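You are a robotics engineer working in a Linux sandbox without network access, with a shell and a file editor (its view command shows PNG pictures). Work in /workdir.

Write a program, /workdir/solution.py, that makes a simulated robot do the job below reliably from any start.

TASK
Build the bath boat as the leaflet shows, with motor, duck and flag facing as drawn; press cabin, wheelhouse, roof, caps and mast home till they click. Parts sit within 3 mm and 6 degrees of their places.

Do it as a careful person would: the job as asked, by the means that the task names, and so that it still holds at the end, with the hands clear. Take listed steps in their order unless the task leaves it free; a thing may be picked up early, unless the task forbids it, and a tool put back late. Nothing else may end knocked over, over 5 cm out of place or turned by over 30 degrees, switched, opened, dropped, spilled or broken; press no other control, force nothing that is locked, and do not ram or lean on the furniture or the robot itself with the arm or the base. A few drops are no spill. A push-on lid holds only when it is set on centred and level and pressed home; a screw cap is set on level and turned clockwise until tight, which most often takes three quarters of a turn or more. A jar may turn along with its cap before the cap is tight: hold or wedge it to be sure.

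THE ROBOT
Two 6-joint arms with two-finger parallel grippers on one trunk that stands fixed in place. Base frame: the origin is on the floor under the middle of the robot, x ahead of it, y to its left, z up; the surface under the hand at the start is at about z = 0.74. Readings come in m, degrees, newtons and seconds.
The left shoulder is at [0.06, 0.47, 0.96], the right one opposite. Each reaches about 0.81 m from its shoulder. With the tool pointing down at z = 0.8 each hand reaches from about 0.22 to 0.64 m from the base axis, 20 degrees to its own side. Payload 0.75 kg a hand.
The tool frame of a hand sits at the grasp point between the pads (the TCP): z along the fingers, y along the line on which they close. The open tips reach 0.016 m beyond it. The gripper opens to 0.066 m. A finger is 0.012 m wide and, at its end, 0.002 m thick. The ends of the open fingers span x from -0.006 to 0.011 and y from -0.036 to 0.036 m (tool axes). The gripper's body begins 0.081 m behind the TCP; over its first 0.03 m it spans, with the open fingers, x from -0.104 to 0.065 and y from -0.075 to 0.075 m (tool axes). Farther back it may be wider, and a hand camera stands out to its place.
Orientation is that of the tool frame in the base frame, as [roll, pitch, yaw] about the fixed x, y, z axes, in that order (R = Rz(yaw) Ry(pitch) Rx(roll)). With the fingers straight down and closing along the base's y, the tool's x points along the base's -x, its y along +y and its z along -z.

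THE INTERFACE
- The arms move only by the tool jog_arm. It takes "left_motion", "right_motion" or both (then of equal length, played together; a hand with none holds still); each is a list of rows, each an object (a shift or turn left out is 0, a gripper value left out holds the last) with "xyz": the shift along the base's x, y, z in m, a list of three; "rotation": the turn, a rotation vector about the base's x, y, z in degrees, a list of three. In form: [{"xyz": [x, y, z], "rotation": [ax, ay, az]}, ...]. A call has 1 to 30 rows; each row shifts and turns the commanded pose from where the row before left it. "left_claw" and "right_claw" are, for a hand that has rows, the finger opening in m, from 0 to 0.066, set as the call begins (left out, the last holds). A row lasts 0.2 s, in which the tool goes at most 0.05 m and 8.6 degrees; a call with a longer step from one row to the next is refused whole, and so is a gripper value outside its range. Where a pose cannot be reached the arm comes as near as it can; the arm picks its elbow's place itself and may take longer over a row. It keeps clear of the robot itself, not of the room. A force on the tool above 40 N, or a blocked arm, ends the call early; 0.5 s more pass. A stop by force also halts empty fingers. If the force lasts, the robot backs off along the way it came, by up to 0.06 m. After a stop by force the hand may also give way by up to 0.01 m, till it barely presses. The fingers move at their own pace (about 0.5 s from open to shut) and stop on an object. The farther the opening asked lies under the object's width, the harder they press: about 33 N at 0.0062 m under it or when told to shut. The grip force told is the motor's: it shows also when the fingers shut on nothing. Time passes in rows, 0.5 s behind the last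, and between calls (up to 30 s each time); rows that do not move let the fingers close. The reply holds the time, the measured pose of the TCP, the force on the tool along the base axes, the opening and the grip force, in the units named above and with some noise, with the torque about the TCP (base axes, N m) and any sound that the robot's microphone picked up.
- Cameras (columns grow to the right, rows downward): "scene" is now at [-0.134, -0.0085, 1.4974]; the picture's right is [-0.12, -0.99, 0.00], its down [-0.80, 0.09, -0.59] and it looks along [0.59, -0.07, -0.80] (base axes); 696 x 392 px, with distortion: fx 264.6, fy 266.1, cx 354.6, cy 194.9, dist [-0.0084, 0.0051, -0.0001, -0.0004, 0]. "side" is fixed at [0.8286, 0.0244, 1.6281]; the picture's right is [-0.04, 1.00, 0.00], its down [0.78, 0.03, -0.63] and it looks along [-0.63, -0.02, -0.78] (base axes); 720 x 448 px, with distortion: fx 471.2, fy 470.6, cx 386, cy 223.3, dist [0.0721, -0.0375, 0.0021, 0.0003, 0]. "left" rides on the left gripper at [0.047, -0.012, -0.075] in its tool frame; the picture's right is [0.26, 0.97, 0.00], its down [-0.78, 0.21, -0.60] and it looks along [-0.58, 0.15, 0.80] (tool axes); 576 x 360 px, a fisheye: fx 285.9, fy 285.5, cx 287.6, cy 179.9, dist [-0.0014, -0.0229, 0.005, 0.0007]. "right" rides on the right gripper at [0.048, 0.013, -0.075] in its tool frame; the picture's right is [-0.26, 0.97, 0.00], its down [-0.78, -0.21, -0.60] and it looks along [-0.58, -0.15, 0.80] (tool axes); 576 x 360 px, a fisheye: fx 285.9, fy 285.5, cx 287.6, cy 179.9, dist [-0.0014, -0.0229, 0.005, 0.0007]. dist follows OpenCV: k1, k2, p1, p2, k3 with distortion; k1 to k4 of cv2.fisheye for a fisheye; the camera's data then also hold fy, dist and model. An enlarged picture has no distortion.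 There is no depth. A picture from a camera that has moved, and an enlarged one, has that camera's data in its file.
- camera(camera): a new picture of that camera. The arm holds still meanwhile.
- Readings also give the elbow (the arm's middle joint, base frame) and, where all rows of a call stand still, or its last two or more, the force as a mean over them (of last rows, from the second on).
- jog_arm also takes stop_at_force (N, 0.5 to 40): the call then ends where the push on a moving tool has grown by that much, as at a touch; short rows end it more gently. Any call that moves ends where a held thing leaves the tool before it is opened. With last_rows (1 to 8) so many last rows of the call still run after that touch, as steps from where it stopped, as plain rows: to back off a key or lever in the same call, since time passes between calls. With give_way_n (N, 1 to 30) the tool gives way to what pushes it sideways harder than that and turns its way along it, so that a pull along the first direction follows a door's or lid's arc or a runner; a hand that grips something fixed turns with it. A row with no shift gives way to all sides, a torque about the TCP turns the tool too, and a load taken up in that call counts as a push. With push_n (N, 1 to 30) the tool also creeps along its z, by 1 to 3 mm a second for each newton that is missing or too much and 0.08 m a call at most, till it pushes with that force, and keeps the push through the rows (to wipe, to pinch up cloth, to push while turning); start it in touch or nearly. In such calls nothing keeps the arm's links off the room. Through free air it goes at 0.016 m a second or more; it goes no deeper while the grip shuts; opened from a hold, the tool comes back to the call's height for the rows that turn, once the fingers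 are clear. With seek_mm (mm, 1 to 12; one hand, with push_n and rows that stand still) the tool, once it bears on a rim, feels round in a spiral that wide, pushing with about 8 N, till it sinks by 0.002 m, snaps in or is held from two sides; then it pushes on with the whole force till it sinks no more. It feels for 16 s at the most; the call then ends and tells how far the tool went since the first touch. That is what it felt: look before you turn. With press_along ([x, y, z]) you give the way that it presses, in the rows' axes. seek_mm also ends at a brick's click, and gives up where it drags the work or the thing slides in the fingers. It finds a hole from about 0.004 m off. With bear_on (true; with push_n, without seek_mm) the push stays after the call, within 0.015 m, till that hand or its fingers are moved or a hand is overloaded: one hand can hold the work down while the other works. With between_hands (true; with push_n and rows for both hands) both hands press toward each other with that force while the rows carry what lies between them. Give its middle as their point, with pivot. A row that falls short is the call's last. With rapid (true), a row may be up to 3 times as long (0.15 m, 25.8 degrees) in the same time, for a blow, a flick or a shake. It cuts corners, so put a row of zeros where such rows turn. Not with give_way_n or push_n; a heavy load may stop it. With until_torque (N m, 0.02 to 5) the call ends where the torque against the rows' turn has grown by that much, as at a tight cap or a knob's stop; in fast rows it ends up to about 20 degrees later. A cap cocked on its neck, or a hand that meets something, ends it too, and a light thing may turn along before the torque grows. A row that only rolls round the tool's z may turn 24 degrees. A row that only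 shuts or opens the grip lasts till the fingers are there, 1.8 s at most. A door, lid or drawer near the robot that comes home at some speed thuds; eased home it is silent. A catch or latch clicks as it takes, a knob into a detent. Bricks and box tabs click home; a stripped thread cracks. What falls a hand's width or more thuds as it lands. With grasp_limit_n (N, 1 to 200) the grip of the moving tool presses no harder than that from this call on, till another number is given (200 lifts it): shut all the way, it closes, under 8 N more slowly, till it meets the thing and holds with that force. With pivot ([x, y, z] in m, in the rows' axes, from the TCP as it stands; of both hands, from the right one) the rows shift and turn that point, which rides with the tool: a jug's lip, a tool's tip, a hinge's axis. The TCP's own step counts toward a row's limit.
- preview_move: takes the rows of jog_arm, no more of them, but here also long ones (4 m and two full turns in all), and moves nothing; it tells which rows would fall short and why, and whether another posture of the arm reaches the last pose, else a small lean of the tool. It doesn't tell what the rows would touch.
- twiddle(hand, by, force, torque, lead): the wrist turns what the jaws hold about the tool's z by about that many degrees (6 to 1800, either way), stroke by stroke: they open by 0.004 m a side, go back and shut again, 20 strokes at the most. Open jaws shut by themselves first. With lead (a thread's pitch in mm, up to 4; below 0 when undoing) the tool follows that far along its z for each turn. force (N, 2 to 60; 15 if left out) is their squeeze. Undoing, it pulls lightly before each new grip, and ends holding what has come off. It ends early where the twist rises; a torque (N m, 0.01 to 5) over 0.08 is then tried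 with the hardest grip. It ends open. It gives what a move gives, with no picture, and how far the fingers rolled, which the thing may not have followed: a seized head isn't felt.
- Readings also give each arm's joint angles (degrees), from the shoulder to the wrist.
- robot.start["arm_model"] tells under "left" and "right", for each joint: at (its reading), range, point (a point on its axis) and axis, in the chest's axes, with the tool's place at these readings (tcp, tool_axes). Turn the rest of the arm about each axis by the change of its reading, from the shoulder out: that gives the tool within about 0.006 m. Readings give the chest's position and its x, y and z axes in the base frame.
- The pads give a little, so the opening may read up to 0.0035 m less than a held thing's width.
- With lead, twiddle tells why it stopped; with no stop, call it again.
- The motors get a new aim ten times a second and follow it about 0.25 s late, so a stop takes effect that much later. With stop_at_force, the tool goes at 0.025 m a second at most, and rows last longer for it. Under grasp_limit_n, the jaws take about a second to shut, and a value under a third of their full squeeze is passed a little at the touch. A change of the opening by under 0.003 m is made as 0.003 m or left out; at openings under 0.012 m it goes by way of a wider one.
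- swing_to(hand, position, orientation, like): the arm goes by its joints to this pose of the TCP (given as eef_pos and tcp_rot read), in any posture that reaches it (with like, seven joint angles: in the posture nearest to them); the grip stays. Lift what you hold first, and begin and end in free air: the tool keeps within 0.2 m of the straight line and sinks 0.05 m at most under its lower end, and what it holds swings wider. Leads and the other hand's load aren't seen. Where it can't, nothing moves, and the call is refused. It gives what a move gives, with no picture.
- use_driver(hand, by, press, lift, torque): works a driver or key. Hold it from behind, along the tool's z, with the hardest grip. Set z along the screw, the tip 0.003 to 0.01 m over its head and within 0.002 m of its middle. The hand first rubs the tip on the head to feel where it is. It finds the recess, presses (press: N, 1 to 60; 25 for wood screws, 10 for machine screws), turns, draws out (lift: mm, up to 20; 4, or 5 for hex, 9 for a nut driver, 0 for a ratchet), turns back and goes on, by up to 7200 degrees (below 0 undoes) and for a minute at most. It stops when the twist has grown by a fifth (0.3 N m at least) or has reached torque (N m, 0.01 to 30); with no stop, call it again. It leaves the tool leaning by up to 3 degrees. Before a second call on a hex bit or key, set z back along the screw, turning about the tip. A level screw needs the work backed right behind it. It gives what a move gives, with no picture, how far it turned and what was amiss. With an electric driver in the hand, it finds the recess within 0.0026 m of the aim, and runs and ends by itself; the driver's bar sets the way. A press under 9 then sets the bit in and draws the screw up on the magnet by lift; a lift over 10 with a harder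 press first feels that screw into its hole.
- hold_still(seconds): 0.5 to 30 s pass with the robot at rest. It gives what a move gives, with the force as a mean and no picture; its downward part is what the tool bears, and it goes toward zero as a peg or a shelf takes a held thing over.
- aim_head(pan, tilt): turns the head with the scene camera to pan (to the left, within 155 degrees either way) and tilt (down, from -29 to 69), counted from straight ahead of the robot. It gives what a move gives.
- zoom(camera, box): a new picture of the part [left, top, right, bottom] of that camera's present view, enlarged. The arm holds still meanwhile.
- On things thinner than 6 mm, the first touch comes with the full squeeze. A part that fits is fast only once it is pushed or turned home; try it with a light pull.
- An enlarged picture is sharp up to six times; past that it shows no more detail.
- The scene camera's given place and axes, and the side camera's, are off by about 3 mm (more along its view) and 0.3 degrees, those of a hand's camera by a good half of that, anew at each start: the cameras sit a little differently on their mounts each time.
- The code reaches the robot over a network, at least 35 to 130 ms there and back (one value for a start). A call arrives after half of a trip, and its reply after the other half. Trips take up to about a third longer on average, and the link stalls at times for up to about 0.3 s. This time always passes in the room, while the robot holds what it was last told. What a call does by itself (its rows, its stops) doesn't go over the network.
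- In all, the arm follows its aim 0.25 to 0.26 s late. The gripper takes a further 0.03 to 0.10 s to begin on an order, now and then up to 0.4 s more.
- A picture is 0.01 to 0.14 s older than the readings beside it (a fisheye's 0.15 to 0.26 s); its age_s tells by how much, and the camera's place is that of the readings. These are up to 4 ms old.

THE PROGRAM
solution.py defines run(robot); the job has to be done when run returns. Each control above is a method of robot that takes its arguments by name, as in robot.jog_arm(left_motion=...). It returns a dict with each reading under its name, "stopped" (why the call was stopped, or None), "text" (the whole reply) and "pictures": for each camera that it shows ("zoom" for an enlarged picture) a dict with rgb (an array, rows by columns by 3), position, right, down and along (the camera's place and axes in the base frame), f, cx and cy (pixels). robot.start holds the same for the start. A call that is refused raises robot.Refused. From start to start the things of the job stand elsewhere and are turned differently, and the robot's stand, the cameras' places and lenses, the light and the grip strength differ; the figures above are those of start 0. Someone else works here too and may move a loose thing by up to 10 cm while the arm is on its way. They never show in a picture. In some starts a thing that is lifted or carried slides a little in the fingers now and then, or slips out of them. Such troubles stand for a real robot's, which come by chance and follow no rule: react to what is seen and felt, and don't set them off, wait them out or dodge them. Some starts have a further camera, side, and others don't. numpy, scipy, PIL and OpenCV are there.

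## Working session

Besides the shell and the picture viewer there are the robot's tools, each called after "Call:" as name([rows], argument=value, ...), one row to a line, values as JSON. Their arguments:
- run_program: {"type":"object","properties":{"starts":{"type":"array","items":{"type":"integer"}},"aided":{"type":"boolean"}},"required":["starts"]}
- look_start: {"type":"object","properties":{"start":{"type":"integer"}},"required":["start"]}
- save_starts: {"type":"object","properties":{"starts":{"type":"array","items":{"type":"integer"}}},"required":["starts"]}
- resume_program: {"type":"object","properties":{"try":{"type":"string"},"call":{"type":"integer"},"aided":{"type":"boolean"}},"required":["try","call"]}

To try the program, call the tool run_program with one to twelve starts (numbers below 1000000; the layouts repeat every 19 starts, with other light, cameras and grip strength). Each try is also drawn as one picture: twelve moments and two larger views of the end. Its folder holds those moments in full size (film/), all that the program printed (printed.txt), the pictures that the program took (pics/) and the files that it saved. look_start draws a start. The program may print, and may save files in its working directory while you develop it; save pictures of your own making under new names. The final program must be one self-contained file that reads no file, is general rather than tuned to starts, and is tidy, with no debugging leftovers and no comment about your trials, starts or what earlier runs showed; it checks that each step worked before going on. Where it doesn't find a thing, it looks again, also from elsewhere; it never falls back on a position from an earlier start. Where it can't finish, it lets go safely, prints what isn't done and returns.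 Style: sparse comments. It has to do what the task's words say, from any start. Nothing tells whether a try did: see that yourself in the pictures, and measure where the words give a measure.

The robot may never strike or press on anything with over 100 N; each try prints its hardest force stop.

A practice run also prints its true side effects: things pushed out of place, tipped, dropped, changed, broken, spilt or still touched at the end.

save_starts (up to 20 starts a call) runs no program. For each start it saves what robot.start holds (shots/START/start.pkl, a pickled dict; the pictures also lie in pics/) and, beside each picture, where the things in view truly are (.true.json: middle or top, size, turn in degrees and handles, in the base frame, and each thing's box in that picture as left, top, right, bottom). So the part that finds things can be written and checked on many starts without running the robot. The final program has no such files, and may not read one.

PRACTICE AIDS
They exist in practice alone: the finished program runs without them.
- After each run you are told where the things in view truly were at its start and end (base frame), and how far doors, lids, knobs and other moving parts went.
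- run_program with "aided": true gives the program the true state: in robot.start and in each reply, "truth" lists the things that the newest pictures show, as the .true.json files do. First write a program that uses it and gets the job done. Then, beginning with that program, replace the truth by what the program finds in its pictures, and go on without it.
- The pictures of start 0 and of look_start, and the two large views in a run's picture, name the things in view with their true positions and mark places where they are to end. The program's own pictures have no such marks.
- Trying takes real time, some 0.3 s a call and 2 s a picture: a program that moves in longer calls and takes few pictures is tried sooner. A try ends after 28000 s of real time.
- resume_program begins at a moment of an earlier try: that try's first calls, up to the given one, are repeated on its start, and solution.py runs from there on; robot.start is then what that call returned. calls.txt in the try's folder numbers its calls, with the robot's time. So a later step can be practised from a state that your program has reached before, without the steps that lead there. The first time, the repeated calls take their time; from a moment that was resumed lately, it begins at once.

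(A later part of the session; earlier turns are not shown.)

```bash
cd /workdir && cat src/n_arm.py && cat src/c_parts.py
```

```text
# ---------------------------------------------------------------- moving an arm

DOWN = np.diag([-1.0, 1, -1])
WIDE = 0.066
PLAY = np.array([0.12, 0.4, 0.42, 0.1, 0.2, 0.14]) * DEG
PLAY_PER_REACH = np.array([0, 1.6, 0, 0, 0, 0]) * DEG
STIFFNESS = np.array([120, 240, 240, 80, 80, 30])
STILL = {"xyz": [0, 0, 0]}


class Trouble(Exception):
    pass


class Finger:
    def __init__(self, arm, side):
        self.arm, self.side, self.jacobian = arm, side, arm.tool.jacobian

    @property
    def body(self):
        return FINGERS[self.side], self.arm.tool.T @ pose(self.side * self.arm.width / 2 * EY)


class Arm:
    """Drives one arm by its joints, allowing for their sag and for the play that friction gives them."""

    def __init__(self, robot, belief, name):
        start = robot.start
        self.robot, self.name, self.side = robot, name, 1 if name == "left" else -1
        self.kin = Kinematics(start["arm_model"][name], start["chest position"])
        self.tool = Tool(belief, self.kin)
        self.fingers = [Finger(self, side) for side in (1, -1)]
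        self.housing = housing_points(self.side)
        self.held, self.parked, self.clicked, self.landed = None, False, False, False
        self.read(start)
        self.take_stock()
        self.mount = inv(self.reading) @ camera_pose(start["pictures"][name])
        self.camera = Frame(belief, self.mount, doubts(2.5, 2.5, 0.25, 0.25), self.tool)

    def read(self, reply):
        told = {key.split("_", 1)[1]: value for key, value in reply.items() if key.startswith(self.name + "_")}
        self.reading = pose(told["eef_pos"], Rotation.from_euler("xyz", told["tcp_rot"], degrees=True).as_matrix())
        self.width, self.force = told["width"], np.array(told.get("mean force", told["contact_force"]))
        for sound in re.findall(r"\b(snap|click|pop)\b", reply["text"]):
            self.clicked = sound != "pop"
        self.stopped = reply.get("stopped") or ("out of reach" if "out of reach" in reply["text"] else None)
        self.match(self.reading, np.radians(np.delete(told["joint angles"], 2)) * self.kin.signs)

    def match(self, T, q):
        """Sharpens the rounded joint readings by the tool's read pose."""
        weights = 1 / np.repeat([0.05 * MM, 0.05 * DEG], 3)
        for _ in range(2):
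            J = weights[:, None] * self.kin.jacobian(q)
            q = q + np.linalg.solve(J.T @ J + np.eye(6) / (0.5 * DEG) ** 2, J.T @ (weights * gap(self.kin.forward(q), T)))
        self.tool.read(q)

    def take_stock(self):
        self.command, self.order = self.reading, self.tool.q
        self.sag = np.zeros(6)

    def photo(self):
        picture = self.robot.zoom(camera=self.name, box=[108, 0, 468, 360])["pictures"]["zoom"]
        self.match(camera_pose(picture) @ inv(self.mount), self.tool.q)
        return View(picture, self.camera.T)

    def send(self, orders, **options):
        rows = []
        for order in orders:
            T = self.kin.forward(order)
            step = gap(self.command, T)
            n = int(max(norm(step[:3]) / 0.048, norm(step[3:]) / (8.4 * DEG))) + 1
            rows += [{"xyz": (step[:3] / n).tolist(), "rotation": np.degrees(step[3:] / n).tolist()}] * n
            self.command, self.order = T, order
        rows += [STILL] * (2 if rows else 3)
        for first in range(0, len(rows), 30):
            try:
                self.read(self.robot.jog_arm(**{self.name + "_motion": rows[first:first + 30]}, **options))
            except self.robot.Refused as refusal:
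                self.stopped = str(refusal)
            if self.stopped:
                self.take_stock()
                raise Trouble(self.stopped)

    def grip(self, width):
        self.send([], **{self.name + "_claw": float(np.clip(width, 0, WIDE))})

    def play(self, q):
        """How far each joint trails its order; the shoulder's friction grows with its load."""
        return PLAY + PLAY_PER_REACH * norm((self.kin.chain(q)[2][4] - self.kin.shoulder)[:2])

    @property
    def taken(self):
        """How much of each joint's play is taken up, from -1 to 1."""
        return np.clip((self.order - self.tool.q - self.sag) / self.play(self.tool.q), -1, 1)

    def follow(self, path, pace=0.04, touching=False):
        """Moves through these joint readings, and learns from where it ends unless it has landed on something."""
        path = np.array([self.tool.q, *path])
        poses = [self.kin.forward(q) for q in path]
        steps = np.array([gap(a, b) for a, b in zip(poses, poses[1:])])
        lengths = np.maximum(np.linalg.norm(steps[:, :3], axis=1) / pace,
                             np.linalg.norm(steps[:, 3:], axis=1) / (8 * DEG)) + 1e-9
        rows = np.arange(int(lengths.sum() + 2.6))
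        speeds = np.minimum(np.minimum(rows, rows[::-1]) + 0.5, 2.0)
        marks = np.cumsum(speeds) / speeds.sum() * lengths.sum()
        track = np.column_stack([np.interp(marks, np.r_[0, np.cumsum(lengths)], column) for column in path.T])
        taken, orders = self.taken, []
        for last, q in zip([path[0], *track], track):
            before, taken = taken, np.where(np.abs(q - last) > 1e-8, np.sign(q - last), taken)
            if not orders and np.abs(taken - before).max() > 0.5:
                orders.append(last + self.sag + taken * self.play(last))
            orders.append(q + self.sag + taken * self.play(q))
        self.parked = False
        self.send(orders)
        self.landed = self.reading[2, 3] > poses[-1][2, 3] + 0.001 and (touching or self.force[2] > 14)
        if not self.landed:
            driven, over = np.ptp(path, axis=0) > 0, self.tool.q - path[-1]
            trust = np.where(driven, 0.85, 0.5 * (over * taken > 0.2 * DEG))
            self.sag = self.sag + trust * (self.order - self.tool.q - self.sag - np.sign(taken) * self.play(self.tool.q))

    def press(self, force):
        """Shifts the command so that the motors bear straight down with so many newtons."""
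        T, axes, points = self.kin.chain(self.tool.q)
        torque = np.cross(axes, T[:3, 3] - points)[:, 2] * (self.force[2] - force)
        torque += 0.5 * np.cross(axes, points[4] - points)[:, :2] @ self.force[:2]
        self.send([self.order + share * torque / STIFFNESS for share in (0.4, 0.75, 1)])

    def shake(self, point, radius):
        """Circles a point of the tool with the waist and the wrist, while shoulder and elbow keep pushing."""
        light = np.array([0.7, 0, 0, 1, 1, 0])
        J = self.miss(self.tool.T, point, self.tool.q)[1][:3] * light
        ways = light[:, None] * np.linalg.pinv(J, 0.15)[:, :2]
        turns = np.arange(17) * math.pi / 4
        swings = radius * (np.minimum(np.minimum(turns, turns[::-1]) / 2, 1) * [np.cos(turns), np.sin(turns)]).T @ ways.T
        centre = np.where(light > 0, self.tool.q + self.sag, self.order)
        self.send([*(centre + swings[1:] + np.sign(np.diff(swings, axis=0)) * PLAY), centre])

    def miss(self, goal, point, q):
        """How far a point of the tool is from where it should be, and how the joints change that."""
        T = self.tool.at(q)
        here = apply(T, point)
        J = lever(here - T[:3, 3]) @ block_diag(*[self.tool.parent.T[:3, :3]] * 2) @ self.kin.jacobian(q + self.tool.offsets)
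        return np.r_[apply(goal, point) - here, gap(T, goal)[3:]], J

    def steer(self, goal, point=np.zeros(3), pace=0.008, touching=False, slack=(0.35, 0.7, 0.7)):
        """A short move toward a true pose; joints that would have to turn back for little gain stay still."""
        weights = 1 / np.array([slack[0] * MM] * 2 + [slack[1] * MM] + [slack[2] * DEG] * 3)
        q = want = self.tool.q
        for _ in range(5):
            error, J = self.miss(goal, point, want)
            J = weights[:, None] * J
            want = want + np.linalg.solve(J.T @ J + np.eye(6) / (6 * DEG) ** 2, J.T @ (weights * error))
        options, taken = [], self.taken
        for used in map(np.array, itertools.product((True, False), repeat=6)):
            A, change = J[:, used], np.zeros(6)
            change[used] = (want - q)[used] + np.linalg.solve(
                A.T @ A + np.eye(used.sum()) / DEG ** 2, A.T @ J[:, ~used] @ (want - q)[~used])
            unsure = (0.015 * DEG + 0.15 * self.play(q) * np.abs(np.sign(change) - taken)) * used
            options.append((norm(J @ (q + change - want)) ** 2 + norm(J * unsure) ** 2, change))
        change = min(options, key=lambda option: option[0])[1]
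        if change.any():
            self.follow([q + change], pace, touching)
        return change.any()

    def reach(self, goal, point=np.zeros(3), slack=(0.35, 1.5, 0.7), tries=4):
        for _ in range(tries):
            error = self.miss(goal, point, self.tool.q)[0]
            if (norm(error[:2]) < 1.3 * slack[0] * MM and abs(error[2]) < 1.3 * slack[1] * MM
                    and norm(error[3:]) < 1.5 * slack[2] * DEG) or not self.steer(goal, point, slack=slack) or self.landed:
                break

    def outward(self, T):
        return unit((T[:3, 3] - self.kin.shoulder) * [1, 1, 0])

    def points(self, width=None):
        half = (self.width if width is None else width) / 2
        P = [P + out * half for P, out in (TIPS, SHANKS)] + [self.housing]
        return np.vstack(P + ([apply(self.held.local, surface(self.held.shape, 6))] if self.held else []))

    def column(self, T, height, pull, near):
        """Joint readings from a pose straight up to a height, drawn in by pull or as the reach demands."""
        path = []
        rise = max(0.0, height - T[2, 3])
        for up in np.linspace(0, rise, int(rise / 0.02) + 2):
            arm = T[:3, 3] + up * EZ - self.kin.hand * T[:3, 2] - self.kin.shoulder
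            limit = max(0.97 * (self.kin.upper + self.kin.fore), norm(arm - up * EZ))
            inward = max(norm(arm[:2]) - math.sqrt(limit ** 2 - arm[2] ** 2), min(pull, max(0, up - 0.03)))
            goal = inv(self.tool.parent.T) @ shifted(T, up * EZ - inward * unit(arm * [1, 1, 0]))
            near = self.kin.nearest(goal, near + self.tool.offsets) - self.tool.offsets
            path.append(near)
        return path

    def route(self, goal, relief, margin, descent):
        """Up, across and down to a pose, no higher than the things on the way demand."""
        start, points, routes = self.tool.T, self.points(), []
        lowest = min(max(start[2, 3], goal[2, 3] + descent), min(start[2, 3], goal[2, 3]) + 0.1)
        for height, pull in itertools.product(lowest + np.arange(0, 0.25, 0.02), (0, 0.06)):
            up = self.column(start, height, pull, self.tool.q)
            down = self.column(goal, height, pull, self.tool.joints_for(goal))[::-1]
            across = np.linspace(up[-1], down[0], int(np.abs(down[0] - up[-1]) @ [30, 30, 20, 10, 10, 5]) + 2)
            P = placed(np.array([self.tool.at(q) for q in across]), points)
            fair, tight = (c.min() for c in relief.clearance(P, 15 + margin, 7))
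            routes.append((min(tight, 0.02) - 0.001 * len(routes) ** 0.5, [up, across, down]))
            if fair > (14 + margin) * MM:
                return routes[-1][1]
        return max(routes, key=lambda route: route[0])[1]

    def fly(self, goal, relief, margin, descent=0.0):
        for leg in self.route(goal, relief, margin, descent):
            if np.abs(leg[-1] - leg[0]).max() > 0.3 * DEG:
                self.follow(leg[1:])


# ---------------------------------------------------------------- the kit

def hull_shape():
    half = [(-80, -42), (55.4, -42), (85.5, -35), (110.5, -19)]
    outline = np.array(half + [(125.4, 0)] + [(x, -y) for x, y in half[::-1]])
    pockets = [rect(-47.1, -13.1, -13, 13), circle(12, 18.2)]
    s = Shape().loft([level(outline, 0), level(outline, 30)], BLUE)
    s.cover(outline, 30, BLUE, pockets).cover(outline, 0, BLUE, up=False)
    for pocket in pockets:
        s.loft([level(pocket, 30), level(pocket, 14)], BLUE).cover(pocket, 14, BLUE)
    for x, y in itertools.product((-56.9, 40.9), (-21.7, 21.7)):
        s.prism([(square(2.95, x, y), 30), (square(2.95, x, y), 34.2), (square(1.5, x, y), 37.3)], BLUE)
    s.lathe([(7.8, 30), (7.8, 46.3), (4.4, 46.3), (4.4, 30), (0, 30)], BLUE, pose([90.4, 0, 0]))
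    for y in ((-32.1, -26.2), (26.2, 32.1)):
        s.box(-125.7, -80, *y, 12.8, 31.1, BLUE)
        for foot, tip in (((-125.7, -116.2), (-125.7, -119)), ((-108.9, -99.5), (-106.1, -99.5))):
            s.prism([(rect(*foot, *y), 31.1), (rect(*foot, *y), 40.1), (rect(*tip, *y), 45.3)], BLUE)
    rail = outline + 0.55 * unit(outline - np.c_[np.minimum(outline[:, 0], 70), np.zeros(9)])
    rail[[0, -1], 0] += 1.5
    for a, b in zip(rail, rail[1:]):
        s.lathe([(1.2, 0), (1.2, norm(b - a))], WHITE, pose([*a, 22.3], align(EZ, np.r_[b - a, 0])), n=12)
    return s


def motor_shape():
    body = rect(-16, 16, -12, 12)
    gear = circle(1, n=24) * np.where(np.arange(24) % 2, 7.1, 5.8)[:, None] - [7, 0]
    s = Shape().prism([(rect(-14.5, 14.5, -10.5, 10.5), 0), (body, 3), (body, 30)], GREEN)
    return s.loft([level(gear, 30), level(gear, 32.3), level(0 * gear - [7, 0], 32.3)], WHITE)


def ballast_shape():
    return Shape().lathe([(0, 0), (9.5, 0), (11, 1.5), (11, 28.8), (9.5, 30.3), (0, 30.3)], STEEL)


def wheel_shape():
    s = Shape().lathe([(5.5, -19), (5.5, 19)], RED, n=16)
    for T in (None, pose(R=rx(math.pi))):
        s.lathe([(0, 19.1), (27, 19.1), (27, 22), (0, 22)], RED, T, n=40)
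        s.lathe([(3, 22), (3, 34.5), (2.4, 35), (0, 35)], STEEL, T, n=16)
    for k in range(8):
        s.box(4, 26, -1, 1, -19.1, 19.1, RED, pose(R=rz(k * 45 * DEG)))
    return s


def cabin_shape():
    outer, inner = rect(-55, 55, -28, 28), rect(-52.3, 52.3, -25.3, 25.3)
    s = Shape().loft([level(inner, 23), level(inner, 0), level(outer, 0), level(outer, 26)], WHITE)
    s.cover(outer, 26, WHITE).cover(inner, 23, WHITE, up=False)
    for x in (-40, -10):
        s.lathe([(3.9, 26), (3.9, 78), (2.8, 79.2), (0, 79.2)], WHITE, pose([x, 0, 0]), n=20)
    for x, side in itertools.product(range(-40, 41, 20), (1, -1)):
        s.lathe([(5, 0), (0, 0)], NAVY, pose([x, side * 28.2, 13], rx(-side * 90 * DEG)), n=16)
    return s


def deck_shape():
    corners = np.repeat([[52, 23], [-52, 23], [-52, -23], [52, -23]], 5, 0)
    a = (np.arange(20) // 5 + np.arange(20) % 5 / 4) * 90 * DEG
    outline = corners + 6 * np.c_[np.cos(a), np.sin(a)]
    holes = [circle(4.5, x, n=20) for x in (-40, -10)]
    s = Shape().loft([level(outline, 0), level(outline, 8)], BROWN, smooth=True)
    s.cover(outline, 8, BROWN, holes).cover(outline, 0, BROWN, holes, up=False)
    for hole in holes:
        s.loft([level(hole, 8), level(hole, 0)], BROWN)
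    s.prism([(square(13.8, 34), 8), (square(13.8, 34), 11.9), (square(12.4, 34), 13.9)], BROWN)
    return s.lathe([(3, 13.9), (3, 20.8), (1.7, 22), (0, 22)], BROWN, pose([34, 0, 0]), n=16)


def duck_shape():
    s = Shape().lathe([(0, 9), (3.4, 9), (3.4, 1), (4.4, 0), (8.4, 0), (8.4, 1)], YELLOW, n=24)
    s.lathe([(8.4, 1), (8.4, 8.5), (8, 12), (5.6, 14.6), (4, 15)], YELLOW, smooth=True, n=24)
    s.lathe([(4, 14.5), (6.8, 16.5), (7.3, 19), (6.8, 21.6), (4.2, 24.8)], YELLOW, smooth=True, n=24)
    s.lathe([(0, 24.8), (5.4, 24.8), (5.4, 27.1), (0, 27.1)], WHITE, n=24)
    for y in (-3.6, 3.6):
        s.lathe([(0, -1), (0.8, -0.5), (0.8, 0.5), (0, 1)], BLACK, pose([5.85, y, 21.2]), smooth=True, n=8)
    return s.box(5, 10.8, -2.8, 2.8, 17.2, 19.3, ORANGE)


def wheelhouse_shape():
    s = Shape()
    for low, high in ((0, 16), (36.2, 42)):
        s.loft([level(square(a), z) for a, z in ((14.25, low), (17, low), (17, high), (14.25, high), (14.25, low))], WHITE)
    for k in range(4):
        s.box(13.1, 17, 13.1, 17, 16, 36.2, WHITE, pose(R=rz(k * 90 * DEG)))
    return s


def roof_shape():
    s = Shape().prism([(square(20), 6.4), (square(20), 13.8), (square(18.8), 15)], RED)
    return s.prism([(square(12.5), 0), (square(14), 2), (square(14), 6.4)], RED)


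def funnel_shape():
    profile = [(5.2, 0), (11, 0), (11, 12.85), (11, 23.15), (11, 36), (5.2, 36), (4.4, 35), (4.4, 1), (5.2, 0)]
    return Shape().lathe(profile, lambda k, _: RED if k == 2 else BLACK)


def cap_shape():
    profile = [(0, 9.5), (4.2, 9.5), (4.2, 1), (5.2, 0), (12, 0), (12, 12.4), (11.6, 12.9), (7.9, 12.9), (0, 12.9)]
    return Shape().lathe(profile, lambda k, _: BLACK if k == 7 else ORANGE)


def ring_shape():
    profile = [(13.67 + 5.07 * math.cos(a), 5.05 + 5.07 * math.sin(a)) for a in np.arange(17) * 22.5 * DEG]
    return Shape().lathe(profile, lambda _, i: WHITE if i % 9 < 3 else ORANGE, smooth=True, n=36)


def mast_shape():
    flag = np.array([[-3.6, 70.4], [-3.6, 90], [-28.1, 80]])
    s = Shape().lathe([(0, 0), (2.6, 0), (3.9, 1.2), (3.9, 38), (8.5, 38), (8.5, 52), (3.9, 52),
                       (3.9, 91.4), (3.3, 92), (0, 92)], WHITE, n=20)
    return s.prism([(flag, -0.85), (flag, 0.85)], GREEN, pose(R=rx(90 * DEG)))


def board_shape(rails):
    s = Shape().box(-135, 135, -125, 125, 0, 8, GREY)
    if rails:
        return s.box(50, 100, 88, 92, 8, 14, GREY).box(50, 100, 48, 52, 8, 14, GREY)
    return s.lathe([(8.5, 8), (8.5, 24), (4.5, 24), (4.5, 8)], GREY, pose([93, -86, 0]), n=16)


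def tray_shape():
    s = Shape().box(-130, 130, -84, 84, 0, 8, WHITE)
    for y in (-63, -21, 21, 63):
        s.box(-103, -72, y - 7, y + 7, 8, 20, ANY)
    return s


def leaflet_shape():
    return Shape().prism([(rect(0, 3, -210, 210), z) for z in range(0, 298, 27)], WHITE, pose([0, 0, 1.5], ry(30 * DEG)))


def stand_shape():
    s = Shape().box(-240, 178, -605, 605, 600, 835, HAND)
    for y in (-470, 470):
        s.lathe([(110, 835), (110, 882), (88, 882), (88, 910), (65, 910), (65, 970), (0, 970)], HAND, pose([60, y, 0]), n=16)
    return s


# A finger's sections: z, then from and to along the tool's x, and outward from its pad.
FINGER = np.array([(-81, -12, 30, 6, 27), (-70, -17, 30.5, 6, 30), (-61, -22, 32, 6, 32), (-56, -24, 33.5, 6, 32),
                   (-51, -23, 30, 6, 31), (-46, -22, 23.5, 6, 28), (-41, -21.2, 20.2, 5.5, 27),
                   (-25, -15.6, 17.0, 3.96, 19.86), (16, -1.2, 8.85, 0, 1.55)])


def finger_shape(side):
    s = Shape().prism([(rect(a, b, *sorted((side * c, side * d))), z) for z, a, b, c, d in FINGER], HAND)
    s.box(-22, 5, *sorted((side * 6, side * 28)), -81, -56, HAND).done()
    s.edges = s.edges[s.points[s.edges[:, :2], 2].min(1) > -0.026]
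    s.creased = np.zeros(len(s.edges), bool)
    return s


def slab(profile, y0, y1):
    """A block of the hand, from its outline in the tool's x and z."""
    outline = np.array(profile, float)
    outline = outline[ConvexHull(outline).vertices]
    return Shape().prism([(outline, -y1), (outline, -y0)], HAND, pose(R=rx(90 * DEG))).done()


FINGERS = {side: finger_shape(side) for side in (1, -1)}
HOUSING = [slab([(-27, -81), (40, -81), (46, -108), (-32, -108)], -77, 77),
           slab([(-36, -108), (24, -108), (30, -210), (-30, -210)], -30, 30),
           slab([(-102, -97), (-112, -121), (-72, -143), (-33, -136), (-33, -120)], -24, 24)]
LENS = {side: slab([(57, -68), (67, -84), (48, -100), (38, -84)], -13 * side - 14, -13 * side + 14) for side in (1, -1)}
BACKDROP = Shape().box(0, 1200, -1000, 1000, 690, 700, WOOD).done()
UNSEEN = Shape().box(178, 800, -800, 800, 700, 860, ANY).done()
STAND = stand_shape().done()


def tipped(lean, side=0):
    """The direction, in a part's own axes, that points down when it lies so."""
    return rz(side * DEG) @ np.array([math.sin(lean * DEG), 0, -math.cos(lean * DEG)])


def about(point, R):
    return pose(np.multiply(point, MM), R) @ pose(np.multiply(point, -MM))


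class Grip:
    """Where the fingertips pinch a part, along which line, and how wide it is there."""

    def __init__(self, point, axis, width, builds=True, cost=0.0):
        self.point, self.axis, self.width = np.multiply(point, MM), np.array(axis, float), width * MM
        self.builds, self.cost = builds, cost


def all_round(z, width, **more):
    return [Grip([0, 0, z], rz(a * DEG) @ EY, width, **more) for a in range(0, 180, 15)]


def both_ways(z, along_x, along_y, **more):
    return [Grip([0, 0, z], EX, along_x, **more), Grip([0, 0, z], EY, along_y, **more)]


class Kind:
    """rests: how it can lie, best way first. folds: turns about z in which it looks the same, and in which it fits.

    twins: turns after which it looks nearly the same."""

    def __init__(self, name, shape, paint, grips=(), rests=((0, 0),), folds=(1, 1), flips=False, twins=()):
        self.name, self.shape, self.paint, self.grips = name, shape.done(), paint, grips
        self.rests = [tipped(*rest) for rest in rests]
        self.folds, self.twins, self.rolls = folds[0], twins, len(grips) >= 12
        self.fits = [pose(R=rz(2 * math.pi * k / folds[1])) for k in range(folds[1])]
        if flips:
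            self.fits += [S @ about(self.shape.middle / MM, rx(math.pi)) for S in self.fits]


def spins(*degrees):
    return [pose(R=rz(a * DEG)) for a in degrees]


SIDES = [(90, a) for a in range(0, 360, 90)]
HULL = Kind("hull", hull_shape(), BLUE,
            [Grip([-2.4, 0, 24], EX, 21.4)] + [Grip([18.2, y, 24], EY, 32, cost=0.5) for y in (-26, 26)])
MOTOR = Kind("motor", motor_shape(), GREEN, both_ways(21.5, 32, 24) + both_ways(16, 32, 24, builds=False),
             [(0, 0), *SIDES, (180, 0)],
             twins=[about([0, 0, 15], ry(a * 90 * DEG) @ rz(b * math.pi)) for a in range(4) for b in (0, 1)][1:])
BALLAST = Kind("ballast", ballast_shape(), STEEL,
               all_round(21.5, 22) + all_round(8.5, 22) + all_round(15, 22, builds=False),
               [(0, 0), (90, 0)], (24, 24), True)
WHEEL = Kind("paddle wheel", wheel_shape(), RED,
             [Grip(rz(a * DEG) @ [19.5, 0, 0], EZ, 44) for a in range(0, 360, 15)]
             + all_round(29, 6, builds=False) + all_round(-29, 6, builds=False),
             [(90, 0), (90, 22), (26, 0), (26, 22)], (8, 24), True, spins(15, 30))
CABIN = Kind("cabin", cabin_shape(), WHITE,
             [Grip([0, 0, 14], EY, 56)] + [Grip([-25, 0, z], EX, 37.8, builds=False) for z in (40, 52)],
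             [(0, 0), (90, 90), (90, 270)], twins=spins(180))
DECK = Kind("deck", deck_shape(), BROWN, [Grip([x, 0, 5], EY, 58, cost=abs(x) / 20) for x in (0, -20, 20)]
            + [Grip([34, 0, 19.3], rz(a * DEG) @ EX, 6, builds=False) for a in (0, -25, 25)],
            twins=spins(180))
DUCK = Kind("duck", duck_shape(), YELLOW, all_round(6, 16.6) + all_round(9, 16.6, builds=False),
            [(0, 0)] + [(97, a) for a in range(60, 301, 60)])
DUCK_TURNS = spins(*range(0, 360, 5))
WHEELHOUSE = Kind("wheelhouse", wheelhouse_shape(), WHITE, both_ways(10, 34, 34), [(0, 0), (90, 0), (180, 0)], (4, 4),
                  twins=[about([0, 0, 21], rx(math.pi))])
ROOF = Kind("roof", roof_shape(), RED, both_ways(10.5, 40, 40), [(0, 0), (90, 0), (180, 0)], (4, 4))
FUNNEL = Kind("funnel", funnel_shape(), BLACK, all_round(22, 22) + all_round(14, 22), [(0, 0), (90, 0)], (24, 24), True)
CAP = Kind("cap", cap_shape(), ORANGE, all_round(6, 24) + all_round(9, 24, cost=0.3),
           [(0, 0), (90, 0), (180, 0)], (24, 24), twins=[about([0, 0, 6.45], rx(math.pi))])
RING = Kind("life ring", ring_shape(), ORANGE, all_round(5, 36.4) + all_round(6.3, 36.4, cost=1.0), [(0, 0)], (4, 24), True, spins(30, 60))
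MAST = Kind("mast", mast_shape(), WHITE,
            all_round(45, 17) + [grip for z in (27, 61) for grip in all_round(z, 7.8, builds=False, cost=1.0)],
            [(90, a) for a in (80, 110, 250, 280)], twins=spins(*range(40, 360, 40)))
BOARDS = [Kind("board", board_shape(rails), GREY) for rails in (True, False)]
TRAY = Kind("cable tray", tray_shape(), WHITE)
LEAFLET = Kind("leaflet", leaflet_shape(), WHITE)


class Seat:
    """Where a part belongs on its mate, and whether it clicks.

    Heights above that: entry, where it first touches; caught, where it is surely in; clear, where it has room."""

    def __init__(self, kind, mate, place, entry, clicks=False, R=None, clear=0, bite=2.8):
        self.kind, self.mate, self.local, self.clicks = kind, mate, pose(np.multiply(place, MM), R), clicks
        self.entry, self.caught, self.clear = entry * MM, (entry - bite) * MM, max(entry, clear) * MM


STEPS = [Seat(MOTOR, HULL, (-30.1, 0, 14), 16), Seat(BALLAST, HULL, (18.2, 0, 14), 16),
         Seat(WHEEL, HULL, (-112.5, 0, 34.1), 14, R=rx(90 * DEG)), Seat(CABIN, HULL, (-8, 0, 30), 7.5, True, clear=16, bite=4.3),
         Seat(DECK, CABIN, (0, 0, 26), 53), Seat(DUCK, DECK, (34, 0, 14), 8),
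         Seat(WHEELHOUSE, DECK, (34, 0, 8), 6, True, clear=24), Seat(ROOF, WHEELHOUSE, (0, 0, 35.6), 6.4, True),
         Seat(FUNNEL, CABIN, (-40, 0, 34), 45), Seat(FUNNEL, CABIN, (-10, 0, 34), 45),
         Seat(CAP, CABIN, (-40, 0, 70), 9.2, True), Seat(CAP, CABIN, (-10, 0, 70), 9.2, True),
         Seat(RING, HULL, (90.4, 0, 30), 16), Seat(MAST, HULL, (90.4, 0, 30), 16, True)]
```

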